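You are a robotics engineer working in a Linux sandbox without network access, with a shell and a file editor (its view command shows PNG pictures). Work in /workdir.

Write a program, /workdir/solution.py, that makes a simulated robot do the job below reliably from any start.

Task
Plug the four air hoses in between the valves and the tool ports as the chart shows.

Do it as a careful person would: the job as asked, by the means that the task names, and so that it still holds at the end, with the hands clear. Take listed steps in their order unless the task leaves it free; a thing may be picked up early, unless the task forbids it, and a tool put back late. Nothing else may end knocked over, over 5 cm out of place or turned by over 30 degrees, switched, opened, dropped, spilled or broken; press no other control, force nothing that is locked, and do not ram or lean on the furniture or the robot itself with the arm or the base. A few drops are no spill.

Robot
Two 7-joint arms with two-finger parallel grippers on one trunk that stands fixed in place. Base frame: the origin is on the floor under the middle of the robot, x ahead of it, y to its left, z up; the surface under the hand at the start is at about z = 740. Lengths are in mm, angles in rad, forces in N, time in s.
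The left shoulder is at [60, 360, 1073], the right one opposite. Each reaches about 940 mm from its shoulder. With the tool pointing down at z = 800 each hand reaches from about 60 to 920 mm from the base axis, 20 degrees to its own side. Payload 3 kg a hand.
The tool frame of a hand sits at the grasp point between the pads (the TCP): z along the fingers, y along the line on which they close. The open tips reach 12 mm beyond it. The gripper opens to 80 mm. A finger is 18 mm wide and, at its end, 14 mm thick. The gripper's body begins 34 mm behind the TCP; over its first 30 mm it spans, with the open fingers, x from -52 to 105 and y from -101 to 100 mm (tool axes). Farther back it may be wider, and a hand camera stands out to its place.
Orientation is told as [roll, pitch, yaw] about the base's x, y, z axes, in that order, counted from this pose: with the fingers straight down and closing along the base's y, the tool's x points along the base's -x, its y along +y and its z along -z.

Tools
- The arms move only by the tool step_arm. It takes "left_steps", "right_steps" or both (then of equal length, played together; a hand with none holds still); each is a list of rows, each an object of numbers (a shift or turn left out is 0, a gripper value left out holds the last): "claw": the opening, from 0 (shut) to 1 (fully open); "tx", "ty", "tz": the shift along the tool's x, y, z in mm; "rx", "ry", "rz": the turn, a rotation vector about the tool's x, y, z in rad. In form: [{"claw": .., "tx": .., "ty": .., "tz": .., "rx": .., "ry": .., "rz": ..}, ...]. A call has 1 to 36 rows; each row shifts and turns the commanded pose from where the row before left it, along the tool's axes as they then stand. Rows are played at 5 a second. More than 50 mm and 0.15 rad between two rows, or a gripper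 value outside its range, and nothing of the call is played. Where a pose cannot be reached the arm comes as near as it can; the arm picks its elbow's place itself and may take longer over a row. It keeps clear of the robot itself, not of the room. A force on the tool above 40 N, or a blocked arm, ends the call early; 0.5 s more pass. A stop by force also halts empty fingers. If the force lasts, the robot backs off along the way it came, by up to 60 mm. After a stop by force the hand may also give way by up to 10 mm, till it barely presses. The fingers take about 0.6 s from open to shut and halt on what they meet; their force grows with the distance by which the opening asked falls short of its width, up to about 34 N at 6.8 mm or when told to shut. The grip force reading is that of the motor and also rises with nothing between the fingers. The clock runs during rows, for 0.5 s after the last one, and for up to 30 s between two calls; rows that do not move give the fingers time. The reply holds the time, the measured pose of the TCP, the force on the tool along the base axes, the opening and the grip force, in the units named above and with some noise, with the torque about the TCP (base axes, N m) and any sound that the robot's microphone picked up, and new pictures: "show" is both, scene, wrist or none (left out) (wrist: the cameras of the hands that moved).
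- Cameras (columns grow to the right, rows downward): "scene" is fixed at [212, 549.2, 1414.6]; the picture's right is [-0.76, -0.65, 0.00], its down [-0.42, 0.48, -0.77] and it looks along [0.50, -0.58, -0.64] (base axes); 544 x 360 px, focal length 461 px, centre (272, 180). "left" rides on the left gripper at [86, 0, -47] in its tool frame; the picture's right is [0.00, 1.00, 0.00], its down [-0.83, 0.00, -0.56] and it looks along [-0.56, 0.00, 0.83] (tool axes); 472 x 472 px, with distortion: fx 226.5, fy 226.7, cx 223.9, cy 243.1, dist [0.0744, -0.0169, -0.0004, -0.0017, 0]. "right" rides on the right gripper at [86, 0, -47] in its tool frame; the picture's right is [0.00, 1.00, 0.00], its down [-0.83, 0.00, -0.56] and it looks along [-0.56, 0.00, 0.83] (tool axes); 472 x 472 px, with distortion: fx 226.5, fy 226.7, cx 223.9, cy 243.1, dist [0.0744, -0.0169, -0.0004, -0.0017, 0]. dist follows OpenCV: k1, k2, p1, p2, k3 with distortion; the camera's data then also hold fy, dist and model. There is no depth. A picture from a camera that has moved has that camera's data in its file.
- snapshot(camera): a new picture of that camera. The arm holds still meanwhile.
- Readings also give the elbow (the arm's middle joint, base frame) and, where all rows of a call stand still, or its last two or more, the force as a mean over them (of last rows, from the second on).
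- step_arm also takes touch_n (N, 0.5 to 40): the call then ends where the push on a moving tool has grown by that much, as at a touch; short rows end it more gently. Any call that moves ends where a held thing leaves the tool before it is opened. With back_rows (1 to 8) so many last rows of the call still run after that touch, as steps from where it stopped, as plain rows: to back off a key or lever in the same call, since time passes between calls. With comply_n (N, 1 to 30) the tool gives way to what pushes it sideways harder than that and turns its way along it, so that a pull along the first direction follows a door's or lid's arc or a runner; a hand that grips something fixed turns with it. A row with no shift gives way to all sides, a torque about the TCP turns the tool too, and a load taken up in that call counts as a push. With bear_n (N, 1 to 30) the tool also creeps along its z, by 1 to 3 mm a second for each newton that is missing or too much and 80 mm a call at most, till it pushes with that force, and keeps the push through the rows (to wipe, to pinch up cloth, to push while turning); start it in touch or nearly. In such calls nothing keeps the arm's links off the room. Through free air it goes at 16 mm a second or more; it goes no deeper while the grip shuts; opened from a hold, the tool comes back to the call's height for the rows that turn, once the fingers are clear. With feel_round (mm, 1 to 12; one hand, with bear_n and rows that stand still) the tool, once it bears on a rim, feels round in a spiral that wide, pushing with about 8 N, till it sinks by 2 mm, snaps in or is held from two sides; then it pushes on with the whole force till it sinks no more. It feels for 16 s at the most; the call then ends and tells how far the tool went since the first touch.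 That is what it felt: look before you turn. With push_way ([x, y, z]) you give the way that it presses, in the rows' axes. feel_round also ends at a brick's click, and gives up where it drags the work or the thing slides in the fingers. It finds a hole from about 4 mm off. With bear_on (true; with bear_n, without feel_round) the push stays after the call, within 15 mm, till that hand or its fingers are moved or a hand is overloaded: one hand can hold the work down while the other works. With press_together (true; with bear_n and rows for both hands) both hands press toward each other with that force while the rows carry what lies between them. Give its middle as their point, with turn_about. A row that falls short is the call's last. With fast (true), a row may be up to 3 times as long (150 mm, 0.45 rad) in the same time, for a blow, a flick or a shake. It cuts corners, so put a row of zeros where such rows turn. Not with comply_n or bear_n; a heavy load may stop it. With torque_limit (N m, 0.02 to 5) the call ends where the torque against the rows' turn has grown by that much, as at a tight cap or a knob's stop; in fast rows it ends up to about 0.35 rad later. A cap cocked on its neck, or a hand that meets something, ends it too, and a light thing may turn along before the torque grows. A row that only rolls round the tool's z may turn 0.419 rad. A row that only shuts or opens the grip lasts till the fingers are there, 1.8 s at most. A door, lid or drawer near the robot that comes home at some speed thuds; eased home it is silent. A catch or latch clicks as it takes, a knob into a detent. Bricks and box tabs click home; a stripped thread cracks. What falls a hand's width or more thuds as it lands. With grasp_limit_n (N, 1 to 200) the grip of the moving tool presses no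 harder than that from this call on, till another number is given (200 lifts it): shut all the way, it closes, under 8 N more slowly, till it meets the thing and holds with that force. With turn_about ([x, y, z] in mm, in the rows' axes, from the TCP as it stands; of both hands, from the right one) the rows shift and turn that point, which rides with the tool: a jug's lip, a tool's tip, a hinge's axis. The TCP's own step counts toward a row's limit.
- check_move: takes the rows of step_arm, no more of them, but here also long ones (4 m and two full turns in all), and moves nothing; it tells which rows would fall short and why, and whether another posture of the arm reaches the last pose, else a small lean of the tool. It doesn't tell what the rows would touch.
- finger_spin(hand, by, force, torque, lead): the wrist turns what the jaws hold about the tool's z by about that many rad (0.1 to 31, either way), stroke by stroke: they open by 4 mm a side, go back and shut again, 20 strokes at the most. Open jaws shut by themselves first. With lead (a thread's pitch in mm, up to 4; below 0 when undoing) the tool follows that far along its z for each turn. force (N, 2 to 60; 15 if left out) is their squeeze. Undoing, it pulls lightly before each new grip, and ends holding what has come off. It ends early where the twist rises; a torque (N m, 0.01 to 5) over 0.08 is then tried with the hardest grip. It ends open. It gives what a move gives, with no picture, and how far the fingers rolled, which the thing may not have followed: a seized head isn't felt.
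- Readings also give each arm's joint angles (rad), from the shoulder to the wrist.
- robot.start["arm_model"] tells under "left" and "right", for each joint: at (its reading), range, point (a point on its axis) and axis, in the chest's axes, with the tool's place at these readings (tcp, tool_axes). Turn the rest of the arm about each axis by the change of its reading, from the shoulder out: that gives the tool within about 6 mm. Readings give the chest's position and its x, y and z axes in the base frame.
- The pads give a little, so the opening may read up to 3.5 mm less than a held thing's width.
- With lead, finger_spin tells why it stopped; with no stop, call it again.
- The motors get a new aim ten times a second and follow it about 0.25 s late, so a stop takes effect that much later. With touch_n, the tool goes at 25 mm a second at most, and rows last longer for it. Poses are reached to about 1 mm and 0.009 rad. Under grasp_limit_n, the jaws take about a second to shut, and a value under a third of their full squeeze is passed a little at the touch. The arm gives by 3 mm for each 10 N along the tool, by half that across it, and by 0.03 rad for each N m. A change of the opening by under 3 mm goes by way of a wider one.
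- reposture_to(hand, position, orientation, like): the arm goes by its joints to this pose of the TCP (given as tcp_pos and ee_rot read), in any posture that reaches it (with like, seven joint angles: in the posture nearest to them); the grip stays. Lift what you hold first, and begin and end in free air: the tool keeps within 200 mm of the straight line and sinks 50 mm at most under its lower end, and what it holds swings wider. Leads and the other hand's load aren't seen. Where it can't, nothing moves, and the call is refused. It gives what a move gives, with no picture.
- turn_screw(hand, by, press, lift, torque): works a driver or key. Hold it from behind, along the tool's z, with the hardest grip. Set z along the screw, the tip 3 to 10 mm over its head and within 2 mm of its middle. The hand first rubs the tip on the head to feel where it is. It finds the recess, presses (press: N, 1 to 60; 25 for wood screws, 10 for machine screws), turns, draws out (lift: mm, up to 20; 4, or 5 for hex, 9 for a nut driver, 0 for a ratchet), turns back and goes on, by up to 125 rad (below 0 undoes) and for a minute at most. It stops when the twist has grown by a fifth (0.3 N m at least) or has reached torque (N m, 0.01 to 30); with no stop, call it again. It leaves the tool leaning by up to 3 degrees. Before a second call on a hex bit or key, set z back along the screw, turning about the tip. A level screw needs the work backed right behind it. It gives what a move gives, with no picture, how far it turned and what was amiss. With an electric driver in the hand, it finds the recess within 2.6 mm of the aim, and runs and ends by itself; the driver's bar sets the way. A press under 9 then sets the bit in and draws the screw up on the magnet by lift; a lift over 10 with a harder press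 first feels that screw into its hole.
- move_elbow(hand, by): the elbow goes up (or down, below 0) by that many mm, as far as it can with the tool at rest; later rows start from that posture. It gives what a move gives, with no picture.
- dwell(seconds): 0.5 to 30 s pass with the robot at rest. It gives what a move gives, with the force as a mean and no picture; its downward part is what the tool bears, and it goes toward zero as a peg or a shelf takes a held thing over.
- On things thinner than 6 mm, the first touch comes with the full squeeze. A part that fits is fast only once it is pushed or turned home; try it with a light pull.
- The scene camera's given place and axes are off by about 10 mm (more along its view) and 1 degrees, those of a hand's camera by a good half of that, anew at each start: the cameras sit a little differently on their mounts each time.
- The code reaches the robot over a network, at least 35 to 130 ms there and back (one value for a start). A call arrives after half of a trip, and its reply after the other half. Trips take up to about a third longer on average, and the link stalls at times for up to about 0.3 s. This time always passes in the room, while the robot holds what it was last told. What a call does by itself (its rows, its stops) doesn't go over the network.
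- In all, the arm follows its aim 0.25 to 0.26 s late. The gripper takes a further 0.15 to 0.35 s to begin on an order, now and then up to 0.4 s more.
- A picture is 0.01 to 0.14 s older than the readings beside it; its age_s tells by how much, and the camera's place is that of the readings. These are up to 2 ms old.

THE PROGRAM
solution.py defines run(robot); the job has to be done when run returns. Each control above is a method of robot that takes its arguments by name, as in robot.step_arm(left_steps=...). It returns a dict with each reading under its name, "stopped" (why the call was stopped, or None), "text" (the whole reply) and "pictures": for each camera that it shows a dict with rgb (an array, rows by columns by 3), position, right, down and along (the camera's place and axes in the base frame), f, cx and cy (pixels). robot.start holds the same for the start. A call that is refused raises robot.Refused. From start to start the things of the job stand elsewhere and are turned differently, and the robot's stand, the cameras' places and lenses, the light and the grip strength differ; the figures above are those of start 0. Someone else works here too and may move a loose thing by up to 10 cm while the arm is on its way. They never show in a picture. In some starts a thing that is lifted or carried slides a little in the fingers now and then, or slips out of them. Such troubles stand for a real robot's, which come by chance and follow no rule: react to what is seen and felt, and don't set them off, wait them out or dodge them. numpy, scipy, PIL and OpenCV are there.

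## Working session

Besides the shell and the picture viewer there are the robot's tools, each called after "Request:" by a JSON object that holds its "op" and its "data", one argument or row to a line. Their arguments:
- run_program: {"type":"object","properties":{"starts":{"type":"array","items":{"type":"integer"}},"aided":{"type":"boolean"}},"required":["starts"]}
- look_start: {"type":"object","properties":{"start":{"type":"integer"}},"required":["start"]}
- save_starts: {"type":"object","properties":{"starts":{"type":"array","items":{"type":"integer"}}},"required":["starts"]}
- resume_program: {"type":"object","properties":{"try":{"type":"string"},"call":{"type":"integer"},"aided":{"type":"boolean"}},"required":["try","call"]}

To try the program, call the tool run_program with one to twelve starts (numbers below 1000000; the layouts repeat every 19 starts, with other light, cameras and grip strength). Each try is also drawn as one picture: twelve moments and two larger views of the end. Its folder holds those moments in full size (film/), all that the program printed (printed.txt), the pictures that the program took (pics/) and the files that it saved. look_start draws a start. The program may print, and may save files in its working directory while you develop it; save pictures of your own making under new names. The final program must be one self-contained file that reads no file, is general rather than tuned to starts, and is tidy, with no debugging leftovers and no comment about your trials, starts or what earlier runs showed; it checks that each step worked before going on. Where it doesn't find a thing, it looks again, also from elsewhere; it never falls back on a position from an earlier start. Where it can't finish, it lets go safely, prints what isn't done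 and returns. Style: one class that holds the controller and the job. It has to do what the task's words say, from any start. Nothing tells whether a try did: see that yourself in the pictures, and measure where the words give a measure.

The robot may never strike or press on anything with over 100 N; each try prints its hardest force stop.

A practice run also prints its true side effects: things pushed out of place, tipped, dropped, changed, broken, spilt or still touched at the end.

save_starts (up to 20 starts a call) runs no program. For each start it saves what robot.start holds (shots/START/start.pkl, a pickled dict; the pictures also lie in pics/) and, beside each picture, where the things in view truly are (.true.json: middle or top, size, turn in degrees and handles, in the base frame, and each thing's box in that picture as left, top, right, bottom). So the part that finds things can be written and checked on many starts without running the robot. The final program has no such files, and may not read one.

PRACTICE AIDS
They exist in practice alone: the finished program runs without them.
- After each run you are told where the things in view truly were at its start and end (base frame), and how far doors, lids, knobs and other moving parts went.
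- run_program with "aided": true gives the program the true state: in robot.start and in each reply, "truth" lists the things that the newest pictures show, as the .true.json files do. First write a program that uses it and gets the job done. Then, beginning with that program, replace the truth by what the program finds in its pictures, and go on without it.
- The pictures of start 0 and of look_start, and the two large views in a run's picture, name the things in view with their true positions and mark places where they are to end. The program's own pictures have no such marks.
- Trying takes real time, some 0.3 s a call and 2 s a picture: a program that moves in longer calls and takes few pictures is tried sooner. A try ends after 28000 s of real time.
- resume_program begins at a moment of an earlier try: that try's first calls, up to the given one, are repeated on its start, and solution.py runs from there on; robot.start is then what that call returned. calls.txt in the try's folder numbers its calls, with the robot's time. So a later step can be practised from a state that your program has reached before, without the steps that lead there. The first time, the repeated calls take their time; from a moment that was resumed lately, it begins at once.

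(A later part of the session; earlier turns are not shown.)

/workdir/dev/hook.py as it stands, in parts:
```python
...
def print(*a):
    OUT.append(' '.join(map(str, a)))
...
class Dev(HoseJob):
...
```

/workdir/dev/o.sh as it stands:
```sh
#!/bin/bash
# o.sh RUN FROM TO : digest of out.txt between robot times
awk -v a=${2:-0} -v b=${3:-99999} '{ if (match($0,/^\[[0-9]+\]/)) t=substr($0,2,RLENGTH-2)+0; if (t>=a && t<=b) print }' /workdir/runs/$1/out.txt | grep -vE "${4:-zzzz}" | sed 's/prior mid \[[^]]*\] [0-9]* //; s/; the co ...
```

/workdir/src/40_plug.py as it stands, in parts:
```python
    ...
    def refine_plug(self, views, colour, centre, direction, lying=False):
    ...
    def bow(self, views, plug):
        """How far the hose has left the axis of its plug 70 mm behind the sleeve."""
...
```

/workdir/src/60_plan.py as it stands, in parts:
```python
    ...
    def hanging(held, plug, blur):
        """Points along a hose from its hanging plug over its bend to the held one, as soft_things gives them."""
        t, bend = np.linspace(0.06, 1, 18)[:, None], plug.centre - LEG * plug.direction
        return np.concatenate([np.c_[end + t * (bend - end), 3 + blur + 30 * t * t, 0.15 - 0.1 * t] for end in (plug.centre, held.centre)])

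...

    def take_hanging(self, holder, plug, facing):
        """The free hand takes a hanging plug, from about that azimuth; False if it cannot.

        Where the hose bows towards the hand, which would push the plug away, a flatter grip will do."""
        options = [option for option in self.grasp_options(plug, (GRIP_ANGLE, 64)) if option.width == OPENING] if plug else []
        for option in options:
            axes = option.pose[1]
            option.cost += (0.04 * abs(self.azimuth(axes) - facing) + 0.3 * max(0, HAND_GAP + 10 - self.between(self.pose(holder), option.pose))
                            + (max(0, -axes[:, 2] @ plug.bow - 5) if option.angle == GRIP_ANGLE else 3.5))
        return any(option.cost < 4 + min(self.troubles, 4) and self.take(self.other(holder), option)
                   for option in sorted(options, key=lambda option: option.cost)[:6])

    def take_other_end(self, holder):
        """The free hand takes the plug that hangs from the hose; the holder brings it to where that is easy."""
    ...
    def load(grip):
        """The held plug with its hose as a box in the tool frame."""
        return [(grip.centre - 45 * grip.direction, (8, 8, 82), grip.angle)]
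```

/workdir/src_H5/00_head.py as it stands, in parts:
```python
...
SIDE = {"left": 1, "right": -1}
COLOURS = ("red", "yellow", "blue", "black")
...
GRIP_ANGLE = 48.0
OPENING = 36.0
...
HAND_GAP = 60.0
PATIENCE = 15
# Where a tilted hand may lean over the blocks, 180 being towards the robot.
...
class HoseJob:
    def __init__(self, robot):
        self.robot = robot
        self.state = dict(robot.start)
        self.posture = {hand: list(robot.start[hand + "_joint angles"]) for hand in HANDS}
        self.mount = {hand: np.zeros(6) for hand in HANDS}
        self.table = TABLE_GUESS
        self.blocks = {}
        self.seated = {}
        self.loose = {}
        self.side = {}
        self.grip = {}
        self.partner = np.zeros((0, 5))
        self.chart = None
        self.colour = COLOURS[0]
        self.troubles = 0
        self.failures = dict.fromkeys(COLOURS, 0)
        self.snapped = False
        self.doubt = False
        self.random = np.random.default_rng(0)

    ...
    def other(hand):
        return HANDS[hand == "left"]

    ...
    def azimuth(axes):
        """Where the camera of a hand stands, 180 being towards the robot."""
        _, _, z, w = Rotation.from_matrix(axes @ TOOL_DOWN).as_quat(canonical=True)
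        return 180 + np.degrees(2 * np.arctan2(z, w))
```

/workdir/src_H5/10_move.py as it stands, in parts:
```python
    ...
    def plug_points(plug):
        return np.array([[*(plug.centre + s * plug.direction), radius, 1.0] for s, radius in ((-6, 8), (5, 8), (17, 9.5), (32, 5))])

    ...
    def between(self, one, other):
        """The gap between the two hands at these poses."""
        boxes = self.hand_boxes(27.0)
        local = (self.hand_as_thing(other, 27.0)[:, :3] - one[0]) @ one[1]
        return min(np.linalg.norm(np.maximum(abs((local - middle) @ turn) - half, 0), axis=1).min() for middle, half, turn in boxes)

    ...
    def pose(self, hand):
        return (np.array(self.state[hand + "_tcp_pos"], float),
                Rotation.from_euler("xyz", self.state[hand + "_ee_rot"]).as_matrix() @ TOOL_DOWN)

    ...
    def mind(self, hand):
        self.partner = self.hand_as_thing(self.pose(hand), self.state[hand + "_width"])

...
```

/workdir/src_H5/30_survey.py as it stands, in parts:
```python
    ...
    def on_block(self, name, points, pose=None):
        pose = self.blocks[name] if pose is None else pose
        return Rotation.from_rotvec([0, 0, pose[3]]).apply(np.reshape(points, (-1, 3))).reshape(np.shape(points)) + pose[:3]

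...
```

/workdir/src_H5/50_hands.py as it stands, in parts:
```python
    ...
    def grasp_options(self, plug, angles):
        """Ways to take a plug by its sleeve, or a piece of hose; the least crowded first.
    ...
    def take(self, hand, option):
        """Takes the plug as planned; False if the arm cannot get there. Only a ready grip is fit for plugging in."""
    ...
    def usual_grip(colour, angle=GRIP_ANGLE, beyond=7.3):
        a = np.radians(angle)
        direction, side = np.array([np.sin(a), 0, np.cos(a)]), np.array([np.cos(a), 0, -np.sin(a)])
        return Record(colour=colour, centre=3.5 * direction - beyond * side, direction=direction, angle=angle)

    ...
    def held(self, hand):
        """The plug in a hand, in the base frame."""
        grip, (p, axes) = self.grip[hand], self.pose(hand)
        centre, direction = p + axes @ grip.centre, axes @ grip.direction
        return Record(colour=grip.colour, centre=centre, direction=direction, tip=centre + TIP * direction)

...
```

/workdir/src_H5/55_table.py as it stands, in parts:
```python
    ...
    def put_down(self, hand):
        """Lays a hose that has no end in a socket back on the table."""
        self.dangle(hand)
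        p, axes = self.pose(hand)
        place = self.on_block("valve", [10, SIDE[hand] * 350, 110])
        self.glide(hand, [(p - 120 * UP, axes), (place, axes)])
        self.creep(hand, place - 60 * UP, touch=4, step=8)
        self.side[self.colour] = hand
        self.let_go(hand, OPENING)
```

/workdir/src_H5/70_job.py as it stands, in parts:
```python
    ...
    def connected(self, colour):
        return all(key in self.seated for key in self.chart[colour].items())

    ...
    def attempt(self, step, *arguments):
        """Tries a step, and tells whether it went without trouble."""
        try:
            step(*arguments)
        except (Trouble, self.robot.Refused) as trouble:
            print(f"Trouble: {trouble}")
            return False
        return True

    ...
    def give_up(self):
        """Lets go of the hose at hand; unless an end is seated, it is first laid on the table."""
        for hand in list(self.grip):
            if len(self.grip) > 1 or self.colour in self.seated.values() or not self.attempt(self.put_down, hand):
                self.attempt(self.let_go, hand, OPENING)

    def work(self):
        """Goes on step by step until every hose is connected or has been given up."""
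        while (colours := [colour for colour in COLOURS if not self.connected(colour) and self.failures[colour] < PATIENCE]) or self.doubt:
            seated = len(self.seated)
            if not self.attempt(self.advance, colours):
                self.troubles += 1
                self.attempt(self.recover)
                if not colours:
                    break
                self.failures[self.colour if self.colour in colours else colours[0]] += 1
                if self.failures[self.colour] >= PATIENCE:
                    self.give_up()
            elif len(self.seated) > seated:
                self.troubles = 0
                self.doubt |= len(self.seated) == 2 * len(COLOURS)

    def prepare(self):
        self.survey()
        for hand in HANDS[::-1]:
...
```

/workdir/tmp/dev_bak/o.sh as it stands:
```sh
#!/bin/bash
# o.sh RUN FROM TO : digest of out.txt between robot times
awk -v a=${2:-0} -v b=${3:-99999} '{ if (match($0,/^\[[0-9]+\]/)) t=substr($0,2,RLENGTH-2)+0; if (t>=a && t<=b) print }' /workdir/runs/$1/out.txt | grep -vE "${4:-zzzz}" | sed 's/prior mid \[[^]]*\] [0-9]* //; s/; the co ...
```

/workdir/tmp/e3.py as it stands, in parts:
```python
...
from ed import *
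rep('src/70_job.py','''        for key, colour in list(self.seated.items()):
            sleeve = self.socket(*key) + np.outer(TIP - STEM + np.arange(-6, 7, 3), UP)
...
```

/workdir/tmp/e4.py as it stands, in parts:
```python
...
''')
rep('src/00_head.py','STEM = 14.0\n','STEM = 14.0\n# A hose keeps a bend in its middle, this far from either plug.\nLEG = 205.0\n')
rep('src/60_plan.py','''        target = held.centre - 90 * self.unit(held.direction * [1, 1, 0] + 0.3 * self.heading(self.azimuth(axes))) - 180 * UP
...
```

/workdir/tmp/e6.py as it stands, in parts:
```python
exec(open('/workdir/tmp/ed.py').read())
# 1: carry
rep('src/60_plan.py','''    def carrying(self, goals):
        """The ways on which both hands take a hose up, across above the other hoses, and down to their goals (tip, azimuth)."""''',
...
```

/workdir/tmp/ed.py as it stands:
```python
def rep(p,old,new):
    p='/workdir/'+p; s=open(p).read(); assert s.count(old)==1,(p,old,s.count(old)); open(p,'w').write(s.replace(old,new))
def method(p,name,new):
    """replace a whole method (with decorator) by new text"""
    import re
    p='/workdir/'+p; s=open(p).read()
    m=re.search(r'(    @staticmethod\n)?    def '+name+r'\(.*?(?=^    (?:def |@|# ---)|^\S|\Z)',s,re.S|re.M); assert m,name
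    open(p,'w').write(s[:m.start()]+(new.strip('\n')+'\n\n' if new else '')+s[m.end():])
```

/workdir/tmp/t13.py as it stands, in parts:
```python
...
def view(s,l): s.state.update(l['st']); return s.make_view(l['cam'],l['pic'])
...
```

```bash
cd /workdir && cat > tmp/e7.py <<'E'
exec(open('/workdir/tmp/ed.py').read())
method('src/60_plan.py','take_hanging','''
    def take_hanging(self, holder, plug, facing):
        """The free hand takes a hanging plug, from about that azimuth; False if it cannot.

        It keeps off the side to which the hose bows, where it would push the plug away."""
        options = [option for option in self.grasp_options(plug, (GRIP_ANGLE,)) if option.width == OPENING] if plug else []
        for option in options:
            axes = option.pose[1]
            option.cost += (0.04 * abs(self.azimuth(axes) - facing) + max(0, -axes[:, 2] @ plug.bow - 5)
                            + 0.3 * max(0, HAND_GAP + 10 - self.between(self.pose(holder), option.pose)))
        return any(option.cost < 4 + min(self.troubles, 4) and self.take(self.other(holder), option)
                   for option in sorted(options, key=lambda option: option.cost)[:6])
''')
method('src/70_job.py','work','''
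    def work(self):
        """Goes on step by step until every hose is connected or has used up its steps."""
        while (colours := [colour for colour in COLOURS if not self.connected(colour) and self.steps[colour] < PATIENCE]) or self.doubt:
            seated = len(self.seated)
            if not self.attempt(self.advance, colours):
                self.troubles += 1
                self.attempt(self.recover)
                if not colours:
                    break
            elif len(self.seated) > seated:
                self.troubles = 0
                self.doubt |= len(self.seated) == 2 * len(COLOURS)
            if colours:
                self.steps[self.colour if self.colour in colours else colours[0]] += 1
            if self.steps[self.colour] >= PATIENCE:
                self.give_up()
''')
rep('src/00_head.py','self.failures = dict','self.steps = dict')
rep('src/00_head.py','PATIENCE = 15','PATIENCE = 40')
E
python tmp/e7.py && python dev/lint.py && cat > tmp/t19.py <<'E'
exec(open('/workdir/tmp/t13.py').read().split("if __name__")[0])
import os
for run,T in (('040_start20',(497,530,567)),('040_start18',(577,)),('040_start24',(140,)),('040_start9',(179,)),('040_start4',(359,))):
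    d='/workdir/runs/'+run; s,L=load(run); lines=open(d+'/out.txt').read().split('\n'); col=None
    for n,l in enumerate(lines):
        m=re.match(r'\[\d+\] == (\w+)',l)
        if m: col=m.group(1)
        m=re.match(r'\[(\d+)\] hanging \[.*#\[([\d, ]+)\] off \[.*?\] \[(.*?)\] dir (\d+) (\d+)',l)
        if not m or int(m.group(1)) not in T: continue
        I=[int(i) for i in m.group(2).split(',')]; 
        V=[view(s,L[i]) for i in range(I[-1]-2,I[-1]+1)]; a,e=np.radians([float(m.group(4)),float(m.group(5))])
        dr=np.array([np.cos(a)*np.sin(e),np.sin(a)*np.sin(e),-np.cos(e)]); c=np.array([float(x) for x in m.group(3).split()])-13.5*dr
        plug=s.refine_plug([view(s,L[i]) for i in I],col,c,dr); plug.bow=s.bow(V,plug); taker=V[-1].camera; holder=s.other(taker)
        s.seated=L[I[-1]]['seated']; s.chart={c:{'valve':i,'port':j} for c,i,j in (('blue',0,1),('red',1,0),('yellow',2,3),('black',3,2))}
        s.grip={holder:s.usual_grip(col)}; s.mind(holder); s.loose={col:np.concatenate([s.plug_points(plug),s.hanging(s.held(holder),plug,0)])}
        got=[]; s.take=lambda h,o: got.append((round(s.azimuth(o.pose[1])),round(o.cost,1),round(-o.pose[1][:,2]@plug.bow,1)))
        s.take_hanging(holder,plug,180+SIDE[holder]*50); print(run,m.group(1),taker,plug.bow,got,[x[:70] for x in lines[n+1:n+40] if ' take ' in x and 'unreachable' not in x][:1])
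E
python tmp/t19.py | sed 's/np.float64//g'
```

```text
undefined set() set() unused set() set() lines 1382
040_start20 497 right [ -4. -11.  -2.] [(184, (2.5), (4.3)), (194, (2.6), (5.6)), (174, (2.9), (2.8)), (165, (3.2), (1.3)), (204, (3.4), (6.7)), (155, (3.8), (-0.3))] ['[497] take right yellow [641. 207. 948.] az 225 tilt 55 w 36.0 angle 4']
040_start20 530 right [ -4. -11.  -2.] [(184, (2.5), (4.3)), (194, (2.7), (5.6)), (174, (2.9), (2.9)), (165, (3.2), (1.4)), (204, (3.4), (6.8)), (155, (3.6), (-0.2))] ['[530] take right yellow [642. 207. 948.] az 236 tilt 58 w 36.0 angle 4']
040_start20 567 right [ -4. -11.  -2.] [(184, (2.5), (4.3)), (194, (2.7), (5.6)), (174, (2.9), (2.9)), (165, (3.2), (1.4)), (204, (3.4), (6.7)), (155, (3.9), (-0.2))] ['[567] take right yellow [642. 207. 948.] az 235 tilt 57 w 36.0 angle 4']
040_start18 577 right [-9. -4. -2.] [(233, (1.8), (6.1)), (256, (1.8), (4.4)), (244, (2.1), (5.3)), (221, (2.6), (6.6)), (210, (3.4), (7.0)), (199, (4.0), (7.1))] ['[577] take right yellow [645. 204. 999.] az 233 tilt 69 w 36.0 angle 4']
040_start24 140 left [16. -3.  5.] [(128, (1.3), (-9.5)), (140, (1.6), (-10.8)), (115, (1.8), (-8.0)), (153, (1.9), (-11.7)), (165, (2.3), (-12.3)), (102, (2.3), (-6.2))] ['[140] take left blue [ 711. -300.  996.] az 128 tilt 78 w 36.0 angle 4']
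040_start9 179 left [22. -5.  8.] [(128, (1.3), (-14.3)), (140, (1.5), (-16.0)), (115, (1.8), (-12.2)), (153, (1.9), (-17.2)), (165, (2.3), (-17.8)), (102, (2.3), (-9.8))] ['[179] take left blue [ 701. -299.  991.] az 128 tilt 78 w 36.0 angle 4']
040_start4 359 right [-4. -6. -2.] [(224, (1.5), (5.6)), (235, (1.5), (5.7)), (213, (1.7), (5.3)), (202, (1.7), (4.9)), (247, (1.9), (5.6)), (192, (2.2), (4.4))] ['[359] take right blue [706. 193. 921.] az 235 tilt 65 w 36.0 angle 48.']
```

```bash
cd /workdir && python - <<'E'
exec(open('/workdir/tmp/ed.py').read())
rep('src/70_job.py','except (Trouble, self.robot.Refused) as trouble:','except (Trouble, self.robot.Refused, ValueError, cv2.error) as trouble:')
E
cat > dev/x6.py <<'E'

_prep = Dev.prepare
def prep(s):
    _prep(s); s.steps.update(red=PATIENCE - 1, yellow=PATIENCE - 2, blue=PATIENCE - 2, black=PATIENCE - 3)
Dev.prepare = prep
E
python dev/lint.py && dev/mk.sh dev/x2.py dev/x6.py && rm -rf src_H6 && cp -r src src_H6 && echo built
```

```text
undefined set() set() unused set() set() lines 1382
built
```

Request:
{"op": "run_program", "data": {
  "starts": [1,2,3],
  "aided": true
}}

```text
start 1: the program ran to its end; ended at 473 s after 346 calls; force stops 0; side effects: none; picture: runs/044_start1/film.png
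truly, at the start (base frame, mm): blue air hose middle [811.0, -454.0, 744.0]; blue hose plug middle [710.0, -380.0, 748.0], turned -114.0 degrees; blue hose plug middle [689.0, -432.0, 748.0], turned -113.0 degrees; red air hose middle [833.0, 295.0, 744.0]; red hose plug middle [711.0, 322.0, 748.0], turned -90.0 degrees; red hose plug middle [712.0, 266.0, 748.0], turned -89.0 degrees; yellow air hose middle [749.0, 221.0, 744.0]; yellow hose plug middle [622.0, 199.0, 748.0], turned -56.0 degrees; yellow hose plug middle [654.0, 152.0, 748.0], turned -56.0 degrees; black air hose middle [780.0, -354.0, 744.0]; black hose plug middle [693.0, -266.0, 748.0], turned -122.0 degrees; black hose plug middle [662.0, -312.0, 748.0], turned -122.0 degrees
truly, at the end (base frame, mm): blue air hose middle [574.0, 228.0, 744.0]; blue hose plug middle [657.0, 318.0, 748.0], turned -77.0 degrees; blue hose plug middle [711.0, 230.0, 748.0], turned -74.0 degrees; red air hose middle [598.0, 160.0, 757.0]; red hose plug middle [623.0, 280.0, 749.0], turned 179.0 degrees; red hose plug middle [601.0, 279.0, 748.0], turned 164.0 degrees; yellow air hose middle [616.0, -289.0, 747.0]; yellow hose plug middle [656.0, -407.0, 748.0], turned 40.0 degrees; yellow hose plug middle [621.0, -397.0, 756.0], turned -9.0 degrees; black air hose middle [761.0, -140.0, 897.0]; black hose plug middle [764.0, -88.0, 796.0], turned -65.0 degrees; black hose plug middle [708.0, -131.0, 776.0], turned -70.0 degrees
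seated 1 ['Not plugged in: red, yellow, blue, black.', 'real 393 calls 173 checks 58 views 42']

start 2: the program ran to its end; ended at 483 s after 353 calls; force stops 0; side effects: none; picture: runs/044_start2/film.png
truly, at the start (base frame, mm): blue air hose middle [850.0, -489.0, 744.0]; blue hose plug middle [764.0, -399.0, 748.0], turned -123.0 degrees; blue hose plug middle [734.0, -446.0, 748.0], turned -123.0 degrees; red air hose middle [738.0, 294.0, 744.0]; red hose plug middle [614.0, 300.0, 748.0], turned -80.0 degrees; red hose plug middle [624.0, 245.0, 748.0], turned -80.0 degrees; yellow air hose middle [803.0, 153.0, 744.0]; yellow hose plug middle [698.0, 217.0, 748.0], turned -108.0 degrees; yellow hose plug middle [678.0, 165.0, 748.0], turned -108.0 degrees; black air hose middle [789.0, -333.0, 744.0]; black hose plug middle [678.0, -277.0, 748.0], turned -104.0 degrees; black hose plug middle [665.0, -331.0, 748.0], turned -104.0 degrees
truly, at the end (base frame, mm): blue air hose middle [560.0, 199.0, 747.0]; blue hose plug middle [622.0, 303.0, 748.0], turned -64.0 degrees; blue hose plug middle [687.0, 241.0, 749.0], turned -56.0 degrees; red air hose middle [587.0, 192.0, 752.0]; red hose plug middle [608.0, 309.0, 764.0], turned 180.0 degrees; red hose plug middle [643.0, 295.0, 748.0], turned 141.0 degrees; yellow air hose middle [603.0, -297.0, 747.0]; yellow hose plug middle [634.0, -418.0, 748.0], turned -179.0 degrees; yellow hose plug middle [605.0, -410.0, 748.0], turned -150.0 degrees; black air hose middle [538.0, 191.0, 739.0]; black hose plug middle [589.0, 310.0, 750.0], turned -41.0 degrees; black hose plug middle [657.0, 242.0, 749.0], turned -53.0 degrees
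seated 0 ['Not plugged in: red, yellow, blue, black.', 'real 389 calls 171 checks 63 views 40']

start 3: the program ran to its end; ended at 446 s after 341 calls; force stops 0; side effects: none; picture: runs/044_start3/film.png
truly, at the start (base frame, mm): blue air hose middle [738.0, -401.0, 749.0]; blue hose plug middle [621.0, -421.0, 749.0], turned 92.0 degrees; blue hose plug middle [630.0, -450.0, 750.0], turned 123.0 degrees; red air hose middle [847.0, 216.0, 744.0]; red hose plug middle [764.0, 308.0, 748.0], turned -125.0 degrees; red hose plug middle [732.0, 262.0, 748.0], turned -125.0 degrees; yellow air hose middle [739.0, 247.0, 751.0]; yellow hose plug middle [621.0, 266.0, 748.0], turned -91.0 degrees; yellow hose plug middle [620.0, 209.0, 748.0], turned -91.0 degrees; black air hose middle [773.0, -340.0, 746.0]; black hose plug middle [695.0, -244.0, 748.0], turned -128.0 degrees; black hose plug middle [664.0, -282.0, 749.0], turned -131.0 degrees
truly, at the end (base frame, mm): blue air hose middle [556.0, 178.0, 745.0]; blue hose plug middle [661.0, 238.0, 751.0], turned -69.0 degrees; blue hose plug middle [620.0, 264.0, 749.0], turned -10.0 degrees; red air hose middle [612.0, 171.0, 757.0]; red hose plug middle [716.0, 252.0, 751.0], turned 144.0 degrees; red hose plug middle [616.0, 303.0, 749.0], turned 163.0 degrees; yellow air hose middle [816.0, 234.0, 744.0]; yellow hose plug middle [703.0, 282.0, 749.0], turned -104.0 degrees; yellow hose plug middle [691.0, 208.0, 748.0], turned -97.0 degrees; black air hose middle [747.0, -143.0, 902.0]; black hose plug middle [764.0, -88.0, 796.0], turned -91.0 degrees; black hose plug middle [705.0, -150.0, 775.0], turned -97.0 degrees
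seated 1 ['the left hand did not get to the yellow plug', 'the left hand did not get to the yellow plug', 'Not plugged in: red, yellow, blue, black.', 'real 361 calls 164 checks 54 views 46']
```

```bash
cd /workdir && python - <<'E'
exec(open('/workdir/tmp/ed.py').read())
rep('src/55_table.py','self.on_block("valve", [10, SIDE[hand] * 350, 110])','self.on_block("valve", [70, SIDE[hand] * 350, 110])')
E
python dev/lint.py && dev/mk.sh dev/x2.py && echo built
```

```text
undefined set() set() unused set() set() lines 1382
built
```

Request:
{"op": "run_program", "data": {
  "starts": [100,101,102,103,104,105,106,107,108,109,110,111],
  "aided": true
}}

```text
start 100: the program ran to its end; ended at 787 s after 539 calls; force stops 0; side effects: none; picture: runs/045_start100/film.png
truly, at the start (base frame, mm): blue air hose middle [728.0, -342.0, 744.0]; blue hose plug middle [600.0, -331.0, 748.0], turned -63.0 degrees; blue hose plug middle [626.0, -381.0, 748.0], turned -63.0 degrees; red air hose middle [856.0, 361.0, 744.0]; red hose plug middle [734.0, 341.0, 748.0], turned -67.0 degrees; red hose plug middle [755.0, 289.0, 748.0], turned -67.0 degrees; yellow air hose middle [713.0, 179.0, 744.0]; yellow hose plug middle [599.0, 228.0, 748.0], turned -100.0 degrees; yellow hose plug middle [589.0, 173.0, 748.0], turned -100.0 degrees; black air hose middle [833.0, -297.0, 744.0]; black hose plug middle [718.0, -251.0, 748.0], turned -99.0 degrees; black hose plug middle [709.0, -306.0, 748.0], turned -99.0 degrees
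truly, at the end (base frame, mm): blue air hose middle [732.0, 7.0, 910.0]; blue hose plug middle [652.0, 40.0, 796.0], turned -57.0 degrees; blue hose plug middle [764.0, -13.0, 796.0], turned -14.0 degrees; red air hose middle [709.0, 20.0, 914.0]; red hose plug middle [764.0, 63.0, 796.0], turned -118.0 degrees; red hose plug middle [652.0, -20.0, 796.0], turned 179.0 degrees; yellow air hose middle [709.0, -125.0, 915.0]; yellow hose plug middle [653.0, -81.0, 798.0], turned -94.0 degrees; yellow hose plug middle [764.0, -164.0, 797.0], turned -86.0 degrees; black air hose middle [716.0, -124.0, 912.0]; black hose plug middle [652.0, -140.0, 796.0], turned -15.0 degrees; black hose plug middle [764.0, -89.0, 796.0], turned -73.0 degrees
seated 8 ['real 825 calls 289 checks 73 views 67']

start 101: the program ran to its end; ended at 710 s after 473 calls; force stops 0; side effects: none; picture: runs/045_start101/film.png
truly, at the start (base frame, mm): blue air hose middle [736.0, -418.0, 744.0]; blue hose plug middle [612.0, -406.0, 748.0], turned -83.0 degrees; blue hose plug middle [619.0, -462.0, 748.0], turned -83.0 degrees; red air hose middle [724.0, 324.0, 744.0]; red hose plug middle [602.0, 351.0, 748.0], turned -90.0 degrees; red hose plug middle [603.0, 295.0, 748.0], turned -90.0 degrees; yellow air hose middle [722.0, 172.0, 744.0]; yellow hose plug middle [597.0, 170.0, 748.0], turned -76.0 degrees; yellow hose plug middle [611.0, 116.0, 748.0], turned -76.0 degrees; black air hose middle [717.0, -248.0, 744.0]; black hose plug middle [590.0, -248.0, 748.0], turned -69.0 degrees; black hose plug middle [610.0, -301.0, 748.0], turned -69.0 degrees
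truly, at the end (base frame, mm): blue air hose middle [706.0, 11.0, 913.0]; blue hose plug middle [652.0, 40.0, 796.0], turned -67.0 degrees; blue hose plug middle [764.0, -13.0, 796.0], turned -26.0 degrees; red air hose middle [706.0, 10.0, 914.0]; red hose plug middle [764.0, 63.0, 796.0], turned -170.0 degrees; red hose plug middle [652.0, -20.0, 797.0], turned 174.0 degrees; yellow air hose middle [714.0, -121.0, 913.0]; yellow hose plug middle [653.0, -80.0, 796.0], turned -99.0 degrees; yellow hose plug middle [764.0, -164.0, 796.0], turned -87.0 degrees; black air hose middle [722.0, -117.0, 913.0]; black hose plug middle [652.0, -140.0, 796.0], turned -9.0 degrees; black hose plug middle [763.0, -89.0, 796.0], turned -16.0 degrees
seated 8 ['real 690 calls 257 checks 65 views 57']

start 102: the program ran to its end; ended at 730 s after 487 calls; force stops 0; side effects: none; picture: runs/045_start102/film.png
truly, at the start (base frame, mm): blue air hose middle [708.0, -400.0, 744.0]; blue hose plug middle [584.0, -390.0, 748.0], turned -82.0 degrees; blue hose plug middle [592.0, -445.0, 748.0], turned -82.0 degrees; red air hose middle [750.0, 367.0, 744.0]; red hose plug middle [635.0, 319.0, 748.0], turned -54.0 degrees; red hose plug middle [668.0, 274.0, 748.0], turned -54.0 degrees; yellow air hose middle [758.0, 136.0, 744.0]; yellow hose plug middle [663.0, 187.0, 748.0], turned -127.0 degrees; yellow hose plug middle [629.0, 142.0, 748.0], turned -126.0 degrees; black air hose middle [728.0, -294.0, 744.0]; black hose plug middle [607.0, -266.0, 748.0], turned -90.0 degrees; black hose plug middle [607.0, -322.0, 748.0], turned -90.0 degrees
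truly, at the end (base frame, mm): blue air hose middle [711.0, 33.0, 912.0]; blue hose plug middle [652.0, 40.0, 796.0], turned -66.0 degrees; blue hose plug middle [764.0, -12.0, 796.0], turned -21.0 degrees; red air hose middle [712.0, 31.0, 914.0]; red hose plug middle [764.0, 63.0, 796.0], turned -179.0 degrees; red hose plug middle [652.0, -20.0, 796.0], turned -174.0 degrees; yellow air hose middle [724.0, -84.0, 901.0]; yellow hose plug middle [653.0, -80.0, 797.0], turned -65.0 degrees; yellow hose plug middle [764.0, -164.0, 796.0], turned -99.0 degrees; black air hose middle [706.0, -106.0, 915.0]; black hose plug middle [652.0, -140.0, 796.0], turned -12.0 degrees; black hose plug middle [764.0, -89.0, 796.0], turned -18.0 degrees
seated 8 ['real 708 calls 260 checks 67 views 62']

start 103: the program ran to its end; ended at 783 s after 579 calls; force stops 0; side effects: none; picture: runs/045_start103/film.png
truly, at the start (base frame, mm): blue air hose middle [732.0, -381.0, 744.0]; blue hose plug middle [608.0, -385.0, 748.0], turned -75.0 degrees; blue hose plug middle [622.0, -439.0, 748.0], turned -75.0 degrees; red air hose middle [807.0, 257.0, 744.0]; red hose plug middle [704.0, 327.0, 748.0], turned -111.0 degrees; red hose plug middle [684.0, 275.0, 748.0], turned -111.0 degrees; yellow air hose middle [718.0, 199.0, 744.0]; yellow hose plug middle [597.0, 226.0, 748.0], turned -89.0 degrees; yellow hose plug middle [598.0, 170.0, 748.0], turned -89.0 degrees; black air hose middle [827.0, -289.0, 744.0]; black hose plug middle [710.0, -248.0, 748.0], turned -96.0 degrees; black hose plug middle [704.0, -304.0, 748.0], turned -96.0 degrees
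truly, at the end (base frame, mm): blue air hose middle [703.0, 15.0, 906.0]; blue hose plug middle [764.0, -12.0, 796.0], turned -19.0 degrees; blue hose plug middle [652.0, 40.0, 796.0], turned 34.0 degrees; red air hose middle [709.0, 22.0, 914.0]; red hose plug middle [764.0, 64.0, 796.0], turned -118.0 degrees; red hose plug middle [652.0, -20.0, 796.0], turned 178.0 degrees; yellow air hose middle [709.0, -124.0, 914.0]; yellow hose plug middle [653.0, -80.0, 797.0], turned -96.0 degrees; yellow hose plug middle [764.0, -164.0, 796.0], turned -85.0 degrees; black air hose middle [717.0, -124.0, 912.0]; black hose plug middle [652.0, -140.0, 796.0], turned -19.0 degrees; black hose plug middle [764.0, -88.0, 796.0], turned -72.0 degrees
seated 8 ['real 808 calls 297 checks 77 views 75']

start 104: the program ran to its end; ended at 765 s after 542 calls; force stops 0; side effects: none; picture: runs/045_start104/film.png
truly, at the start (base frame, mm): blue air hose middle [710.0, -335.0, 744.0]; blue hose plug middle [626.0, -238.0, 748.0], turned -110.0 degrees; blue hose plug middle [607.0, -290.0, 748.0], turned -110.0 degrees; red air hose middle [845.0, 304.0, 744.0]; red hose plug middle [721.0, 311.0, 748.0], turned -81.0 degrees; red hose plug middle [730.0, 256.0, 748.0], turned -80.0 degrees; yellow air hose middle [738.0, 152.0, 744.0]; yellow hose plug middle [633.0, 212.0, 748.0], turned -112.0 degrees; yellow hose plug middle [612.0, 160.0, 748.0], turned -112.0 degrees; black air hose middle [852.0, -259.0, 744.0]; black hose plug middle [727.0, -264.0, 748.0], turned -75.0 degrees; black hose plug middle [742.0, -318.0, 748.0], turned -75.0 degrees
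truly, at the end (base frame, mm): blue air hose middle [729.0, 10.0, 911.0]; blue hose plug middle [652.0, 39.0, 796.0], turned -53.0 degrees; blue hose plug middle [764.0, -12.0, 796.0], turned -21.0 degrees; red air hose middle [709.0, 20.0, 914.0]; red hose plug middle [764.0, 63.0, 796.0], turned -112.0 degrees; red hose plug middle [652.0, -20.0, 796.0], turned 178.0 degrees; yellow air hose middle [722.0, -106.0, 911.0]; yellow hose plug middle [653.0, -80.0, 796.0], turned -98.0 degrees; yellow hose plug middle [764.0, -164.0, 796.0], turned -76.0 degrees; black air hose middle [711.0, -121.0, 913.0]; black hose plug middle [652.0, -140.0, 797.0], turned -15.0 degrees; black hose plug middle [764.0, -88.0, 796.0], turned -71.0 degrees
seated 8 ['real 746 calls 292 checks 73 views 67']

start 105: the program ran to its end; ended at 725 s after 501 calls; force stops 0; side effects: none; picture: runs/045_start105/film.png
truly, at the start (base frame, mm): blue air hose middle [711.0, -424.0, 744.0]; blue hose plug middle [590.0, -395.0, 748.0], turned -91.0 degrees; blue hose plug middle [589.0, -450.0, 748.0], turned -90.0 degrees; red air hose middle [750.0, 258.0, 744.0]; red hose plug middle [632.0, 287.0, 748.0], turned -97.0 degrees; red hose plug middle [626.0, 231.0, 748.0], turned -96.0 degrees; yellow air hose middle [815.0, 199.0, 744.0]; yellow hose plug middle [693.0, 220.0, 748.0], turned -87.0 degrees; yellow hose plug middle [696.0, 164.0, 748.0], turned -87.0 degrees; black air hose middle [764.0, -347.0, 744.0]; black hose plug middle [673.0, -263.0, 748.0], turned -121.0 degrees; black hose plug middle [648.0, -306.0, 748.0], turned -123.0 degrees
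truly, at the end (base frame, mm): blue air hose middle [712.0, 21.0, 915.0]; blue hose plug middle [652.0, 40.0, 796.0], turned -56.0 degrees; blue hose plug middle [764.0, -12.0, 796.0], turned -20.0 degrees; red air hose middle [719.0, 14.0, 913.0]; red hose plug middle [764.0, 63.0, 796.0], turned -180.0 degrees; red hose plug middle [652.0, -20.0, 796.0], turned -169.0 degrees; yellow air hose middle [704.0, -126.0, 913.0]; yellow hose plug middle [652.0, -80.0, 796.0], turned -32.0 degrees; yellow hose plug middle [764.0, -164.0, 796.0], turned -105.0 degrees; black air hose middle [712.0, -111.0, 914.0]; black hose plug middle [652.0, -140.0, 796.0], turned -16.0 degrees; black hose plug middle [764.0, -88.0, 796.0], turned -20.0 degrees
seated 8 ['real 725 calls 268 checks 67 views 65']

start 106: the program ran to its end; ended at 740 s after 532 calls; force stops 0; side effects: none; picture: runs/045_start106/film.png
truly, at the start (base frame, mm): blue air hose middle [858.0, -337.0, 744.0]; blue hose plug middle [735.0, -360.0, 748.0], turned -66.0 degrees; blue hose plug middle [758.0, -411.0, 748.0], turned -66.0 degrees; red air hose middle [751.0, 288.0, 744.0]; red hose plug middle [654.0, 365.0, 748.0], turned -115.0 degrees; red hose plug middle [630.0, 315.0, 748.0], turned -116.0 degrees; yellow air hose middle [759.0, 213.0, 747.0]; yellow hose plug middle [644.0, 173.0, 748.0], turned -59.0 degrees; yellow hose plug middle [660.0, 139.0, 748.0], turned -65.0 degrees; black air hose middle [712.0, -391.0, 751.0]; black hose plug middle [624.0, -306.0, 749.0], turned -120.0 degrees; black hose plug middle [594.0, -355.0, 749.0], turned -121.0 degrees
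truly, at the end (base frame, mm): blue air hose middle [712.0, 19.0, 910.0]; blue hose plug middle [764.0, -12.0, 796.0], turned -68.0 degrees; blue hose plug middle [652.0, 40.0, 796.0], turned -123.0 degrees; red air hose middle [710.0, 18.0, 914.0]; red hose plug middle [764.0, 63.0, 796.0], turned -168.0 degrees; red hose plug middle [652.0, -20.0, 796.0], turned 175.0 degrees; yellow air hose middle [714.0, -122.0, 913.0]; yellow hose plug middle [653.0, -80.0, 797.0], turned -94.0 degrees; yellow hose plug middle [764.0, -164.0, 796.0], turned -83.0 degrees; black air hose middle [716.0, -114.0, 904.0]; black hose plug middle [764.0, -88.0, 796.0], turned -54.0 degrees; black hose plug middle [653.0, -140.0, 796.0], turned -10.0 degrees
seated 8 ['real 804 calls 275 checks 83 views 65']

start 107: the program ran to its end; ended at 719 s after 512 calls; force stops 0; side effects: none; picture: runs/045_start107/film.png
truly, at the start (base frame, mm): blue air hose middle [728.0, -290.0, 749.0]; blue hose plug middle [608.0, -257.0, 748.0], turned -87.0 degrees; blue hose plug middle [610.0, -313.0, 748.0], turned -87.0 degrees; red air hose middle [761.0, 403.0, 744.0]; red hose plug middle [647.0, 353.0, 748.0], turned -53.0 degrees; red hose plug middle [680.0, 308.0, 748.0], turned -53.0 degrees; yellow air hose middle [728.0, 153.0, 744.0]; yellow hose plug middle [630.0, 218.0, 748.0], turned -121.0 degrees; yellow hose plug middle [602.0, 170.0, 748.0], turned -120.0 degrees; black air hose middle [835.0, -316.0, 744.0]; black hose plug middle [723.0, -262.0, 748.0], turned -103.0 degrees; black hose plug middle [711.0, -317.0, 748.0], turned -103.0 degrees
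truly, at the end (base frame, mm): blue air hose middle [716.0, 12.0, 914.0]; blue hose plug middle [652.0, 40.0, 796.0], turned -58.0 degrees; blue hose plug middle [764.0, -12.0, 796.0], turned -21.0 degrees; red air hose middle [710.0, 17.0, 914.0]; red hose plug middle [764.0, 63.0, 796.0], turned -168.0 degrees; red hose plug middle [652.0, -20.0, 796.0], turned 177.0 degrees; yellow air hose middle [723.0, -99.0, 908.0]; yellow hose plug middle [652.0, -80.0, 796.0], turned -102.0 degrees; yellow hose plug middle [764.0, -165.0, 796.0], turned -80.0 degrees; black air hose middle [710.0, -122.0, 913.0]; black hose plug middle [652.0, -140.0, 796.0], turned -14.0 degrees; black hose plug middle [764.0, -89.0, 796.0], turned -66.0 degrees
seated 8 ['real 703 calls 273 checks 69 views 65']

start 108: the program ran to its end; ended at 759 s after 533 calls; force stops 0; side effects: none; picture: runs/045_start108/film.png
truly, at the start (base frame, mm): blue air hose middle [721.0, -326.0, 746.0]; blue hose plug middle [621.0, -247.0, 748.0], turned -106.0 degrees; blue hose plug middle [606.0, -301.0, 748.0], turned -106.0 degrees; red air hose middle [831.0, 225.0, 746.0]; red hose plug middle [747.0, 314.0, 748.0], turned -124.0 degrees; red hose plug middle [724.0, 284.0, 749.0], turned -130.0 degrees; yellow air hose middle [768.0, 214.0, 744.0]; yellow hose plug middle [647.0, 242.0, 748.0], turned -90.0 degrees; yellow hose plug middle [647.0, 186.0, 748.0], turned -90.0 degrees; black air hose middle [837.0, -302.0, 744.0]; black hose plug middle [714.0, -280.0, 748.0], turned -87.0 degrees; black hose plug middle [717.0, -336.0, 748.0], turned -87.0 degrees
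truly, at the end (base frame, mm): blue air hose middle [722.0, 11.0, 913.0]; blue hose plug middle [652.0, 40.0, 796.0], turned -54.0 degrees; blue hose plug middle [764.0, -12.0, 796.0], turned -22.0 degrees; red air hose middle [709.0, 21.0, 914.0]; red hose plug middle [764.0, 64.0, 796.0], turned -125.0 degrees; red hose plug middle [652.0, -20.0, 796.0], turned -178.0 degrees; yellow air hose middle [711.0, -126.0, 914.0]; yellow hose plug middle [653.0, -80.0, 796.0], turned -90.0 degrees; yellow hose plug middle [764.0, -164.0, 796.0], turned -106.0 degrees; black air hose middle [706.0, -116.0, 912.0]; black hose plug middle [652.0, -140.0, 796.0], turned -11.0 degrees; black hose plug middle [763.0, -89.0, 796.0], turned -73.0 degrees
seated 8 ['real 782 calls 288 checks 71 views 67']

start 109: the program ran to its end; ended at 760 s after 536 calls; force stops 0; side effects: none; picture: runs/045_start109/film.png
truly, at the start (base frame, mm): blue air hose middle [733.0, -431.0, 744.0]; blue hose plug middle [616.0, -388.0, 748.0], turned -97.0 degrees; blue hose plug middle [609.0, -444.0, 748.0], turned -97.0 degrees; red air hose middle [712.0, 233.0, 744.0]; red hose plug middle [619.0, 315.0, 748.0], turned -119.0 degrees; red hose plug middle [592.0, 266.0, 748.0], turned -119.0 degrees; yellow air hose middle [759.0, 138.0, 744.0]; yellow hose plug middle [649.0, 178.0, 748.0], turned -108.0 degrees; yellow hose plug middle [631.0, 125.0, 748.0], turned -108.0 degrees; black air hose middle [776.0, -248.0, 744.0]; black hose plug middle [651.0, -253.0, 748.0], turned -73.0 degrees; black hose plug middle [667.0, -307.0, 748.0], turned -73.0 degrees
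truly, at the end (base frame, mm): blue air hose middle [714.0, 30.0, 912.0]; blue hose plug middle [652.0, 40.0, 796.0], turned -66.0 degrees; blue hose plug middle [764.0, -13.0, 796.0], turned -19.0 degrees; red air hose middle [712.0, 31.0, 914.0]; red hose plug middle [764.0, 63.0, 796.0], turned 179.0 degrees; red hose plug middle [652.0, -20.0, 796.0], turned -176.0 degrees; yellow air hose middle [722.0, -96.0, 907.0]; yellow hose plug middle [652.0, -80.0, 796.0], turned -58.0 degrees; yellow hose plug middle [764.0, -165.0, 796.0], turned -103.0 degrees; black air hose middle [710.0, -117.0, 913.0]; black hose plug middle [652.0, -140.0, 796.0], turned -12.0 degrees; black hose plug middle [763.0, -89.0, 796.0], turned -65.0 degrees
seated 8 ['real 776 calls 287 checks 71 views 68']

start 110: the program ran to its end; ended at 782 s after 584 calls; force stops 0; side effects: none; picture: runs/045_start110/film.png
truly, at the start (base frame, mm): blue air hose middle [839.0, -439.0, 744.0]; blue hose plug middle [727.0, -391.0, 748.0], turned -100.0 degrees; blue hose plug middle [716.0, -426.0, 748.0], turned -108.0 degrees; red air hose middle [719.0, 293.0, 744.0]; red hose plug middle [600.0, 256.0, 748.0], turned -60.0 degrees; red hose plug middle [628.0, 208.0, 748.0], turned -60.0 degrees; yellow air hose middle [818.0, 162.0, 744.0]; yellow hose plug middle [700.0, 201.0, 748.0], turned -95.0 degrees; yellow hose plug middle [695.0, 145.0, 748.0], turned -95.0 degrees; black air hose middle [714.0, -330.0, 744.0]; black hose plug middle [599.0, -284.0, 748.0], turned -99.0 degrees; black hose plug middle [589.0, -339.0, 748.0], turned -98.0 degrees
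truly, at the end (base frame, mm): blue air hose middle [712.0, 21.0, 909.0]; blue hose plug middle [764.0, -12.0, 796.0], turned -64.0 degrees; blue hose plug middle [652.0, 40.0, 796.0], turned -120.0 degrees; red air hose middle [710.0, 15.0, 914.0]; red hose plug middle [764.0, 63.0, 796.0], turned -177.0 degrees; red hose plug middle [652.0, -20.0, 796.0], turned -174.0 degrees; yellow air hose middle [709.0, -121.0, 914.0]; yellow hose plug middle [652.0, -80.0, 796.0], turned -39.0 degrees; yellow hose plug middle [764.0, -164.0, 796.0], turned -103.0 degrees; black air hose middle [714.0, -114.0, 910.0]; black hose plug middle [764.0, -88.0, 796.0], turned -65.0 degrees; black hose plug middle [652.0, -140.0, 796.0], turned -25.0 degrees
seated 8 ['the blue plug slipped in the right hand', 'real 843 calls 301 checks 89 views 72']

start 111: the program ran to its end; ended at 778 s after 526 calls; force stops 1, the hardest at 40 N; side effects: none; picture: runs/045_start111/film.png
truly, at the start (base frame, mm): blue air hose middle [724.0, -413.0, 744.0]; blue hose plug middle [599.0, -409.0, 748.0], turned -79.0 degrees; blue hose plug middle [610.0, -464.0, 748.0], turned -79.0 degrees; red air hose middle [714.0, 347.0, 744.0]; red hose plug middle [597.0, 304.0, 748.0], turned -57.0 degrees; red hose plug middle [628.0, 257.0, 748.0], turned -57.0 degrees; yellow air hose middle [726.0, 150.0, 744.0]; yellow hose plug middle [612.0, 197.0, 748.0], turned -100.0 degrees; yellow hose plug middle [602.0, 142.0, 748.0], turned -100.0 degrees; black air hose middle [750.0, -330.0, 744.0]; black hose plug middle [638.0, -277.0, 748.0], turned -102.0 degrees; black hose plug middle [626.0, -332.0, 748.0], turned -102.0 degrees
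truly, at the end (base frame, mm): blue air hose middle [708.0, 23.0, 915.0]; blue hose plug middle [652.0, 40.0, 796.0], turned -68.0 degrees; blue hose plug middle [764.0, -12.0, 796.0], turned -21.0 degrees; red air hose middle [713.0, 16.0, 915.0]; red hose plug middle [764.0, 63.0, 797.0], turned -162.0 degrees; red hose plug middle [653.0, -20.0, 796.0], turned -164.0 degrees; yellow air hose middle [713.0, -128.0, 914.0]; yellow hose plug middle [653.0, -80.0, 796.0], turned -93.0 degrees; yellow hose plug middle [764.0, -164.0, 796.0], turned -87.0 degrees; black air hose middle [718.0, -121.0, 912.0]; black hose plug middle [652.0, -140.0, 797.0], turned -11.0 degrees; black hose plug middle [764.0, -88.0, 796.0], turned -21.0 degrees
seated 8 ['the red plug slipped in the right hand', 'real 797 calls 275 checks 85 views 62']
```

```bash
cd /workdir && grep -h "inspect" runs/045_start100/out.txt; dev/o.sh 045_start100 0 999 "unreachable [a-z]|File|\^|~|==|hanging|scan|handed" | grep -A22 -m1 "take .* yellow" | tail -22; echo; grep -B4 -A3 "passed its limit" runs/045_start111/out.txt | cut -c1-200 | head -20
```

```text
[781] inspect 63 67 blu:0.44/0.0 blu:0.59/0.0 bla:0.46/-0.5 bla:0.39/0.5 yel:0.30/3.0 yel:0.45/0.0 red:0.52/-0.5 red:0.42/0.0
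[468] take right yellow [660. 194. 971.] az 225 tilt 65 w 36 angle 48 behind 0 cost 0.8
[496] carried left [(('valve', 2), 170), (('port', 3), 280)] gap 61
[496] plug_in left ('valve', 2) 170
[497] held #46 w=14.9 slid -2 err along 0.2 across -0.3 tilt 0
[510] left {'bear_n': 5, 'feel_round': 5} [645.6 -79.7 816.5] F [-0.3, 0.4, 0.7] sank
[512] left {'bear_n': 22} [645.1 -79.5 811.2] F [-4.6, 5.2, 21.4] snap 
[515] left {'bear_n': 3} [645.3 -79.3 813. ] F [-1.3, 0.9, -0.9] 
[516] left {'bear_n': 10} [645.2 -79.4 812.8] F [-2.4, 1.7, 8.4] 
[522] SEATED ('valve', 2) True [798]
[531] plug_in right ('port', 3) 280
[532] held #47 w=15 slid 0.5 err along -0.1 across -0.3 tilt 1
[544] right {'bear_n': 5, 'feel_round': 5} [ 766. -171. 818.5] F [0.4, 0.2, 0.5] sank
[546] right {'bear_n': 22} [ 765.8 -171.6 812.8] F [-6.8, 0.6, 21.8] snap 
[549] right {'bear_n': 3} [ 765.6 -171.1 814.9] F [-1.1, 0, -2.3] 
[550] right {'bear_n': 10} [ 765.8 -171.1 814.1] F [-3.8, -0.9, 10] 
[556] SEATED ('port', 3) True [797]
[576] take left red [749. 348. 755.] az 202 tilt 42 w 36 angle 48 behind 0 cost 11.4 unreachable
[576] take left red [771. 296. 755.] az 203 tilt 40 w 36 angle 48 behind 0 cost 12 unreachable
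[576] take left red [749. 348. 755.] az 202 tilt 42 w 26 angle 48 behind 0 cost 12.2 unreachable
[576] take left red [771. 296. 755.] az 203 tilt 40 w 26 angle 48 behind 0 cost 12.8 unreachable
[576] take left red [749. 348. 753.] az 202 tilt 0 w 36 angle 90 behind 0 cost 13.5
[622] take right red [661. 196. 967.] az 225 tilt 65 w 36 angle 48 behind 0 cost 0.8
```

```bash
cd /workdir && cat > tmp/t20.py <<'E'
import pickle,glob,os,re,numpy as np
for d in sorted(glob.glob('/workdir/runs/045_*')):
    L=pickle.load(open(d+'/log.pkl','rb'))['log']; H={}
    for l in L:
        for t in l['st'].get('truth',[]):
            c=t['centre']
            if t['name'].endswith('plug') and 790<c[2]<802 and t['tilt']<8:
                k=t['name'][:3]+('V' if c[0]<700 else 'P'); h=H.setdefault(k,[])
                if not h or h[-1][1]!=c[2]: h.append((round(l['st']['clock']),c[2]))
    print(os.path.basename(d)[9:],{k:[(a,int(b)) for a,b in v] for k,v in H.items() if any(b!=796 for a,b in v)})
E
python tmp/t20.py; python - <<'E'
import pickle
L=pickle.load(open('/workdir/runs/045_start100/log.pkl','rb'))['log']
print([t for t in L[-1]['st']['truth'] if 'yellow' in t['name']][:3]); print([t['name'] for t in L[-1]['st']['truth']])
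E
```

```text
100 {'yelV': [(532, 798)], 'yelP': [(572, 797)]}
101 {'redV': [(681, 797)]}
102 {'yelV': [(704, 797)]}
103 {'yelV': [(548, 797)]}
104 {'blaV': [(398, 797)]}
105 {}
106 {'yelV': [(536, 797)]}
107 {}
108 {}
109 {}
110 {}
111 {'blaV': [(374, 797)], 'redP': [(708, 797)]}
[{'name': 'yellow air hose', 'centre': [709.0, -125.0, 915.0], 'corners': [[764.0, -164.0, 821.0], [764.0, -164.0, 821.0], [653.0, -81.0, 822.0], [653.0, -81.0, 822.0]], 'top_z': 997.0}, {'name': 'yellow hose plug', 'centre': [653.0, -81.0, 798.0], 'size': [18.0, 16.0, 48.0], 'yaw': -94.0, 'tilt': 2, 'foot_top_z': [774.0, 822.0]}, {'name': 'yellow hose plug', 'centre': [764.0, -164.0, 797.0], 'size': [18.0, 16.0, 48.0], 'yaw': -86.0, 'tilt': 1, 'foot_top_z': [773.0, 821.0]}]
['blue air hose', 'blue hose plug', 'blue hose plug', 'red air hose', 'red hose plug', 'red hose plug', 'yellow air hose', 'yellow hose plug', 'yellow hose plug', 'black air hose', 'black hose plug', 'black hose plug']
```

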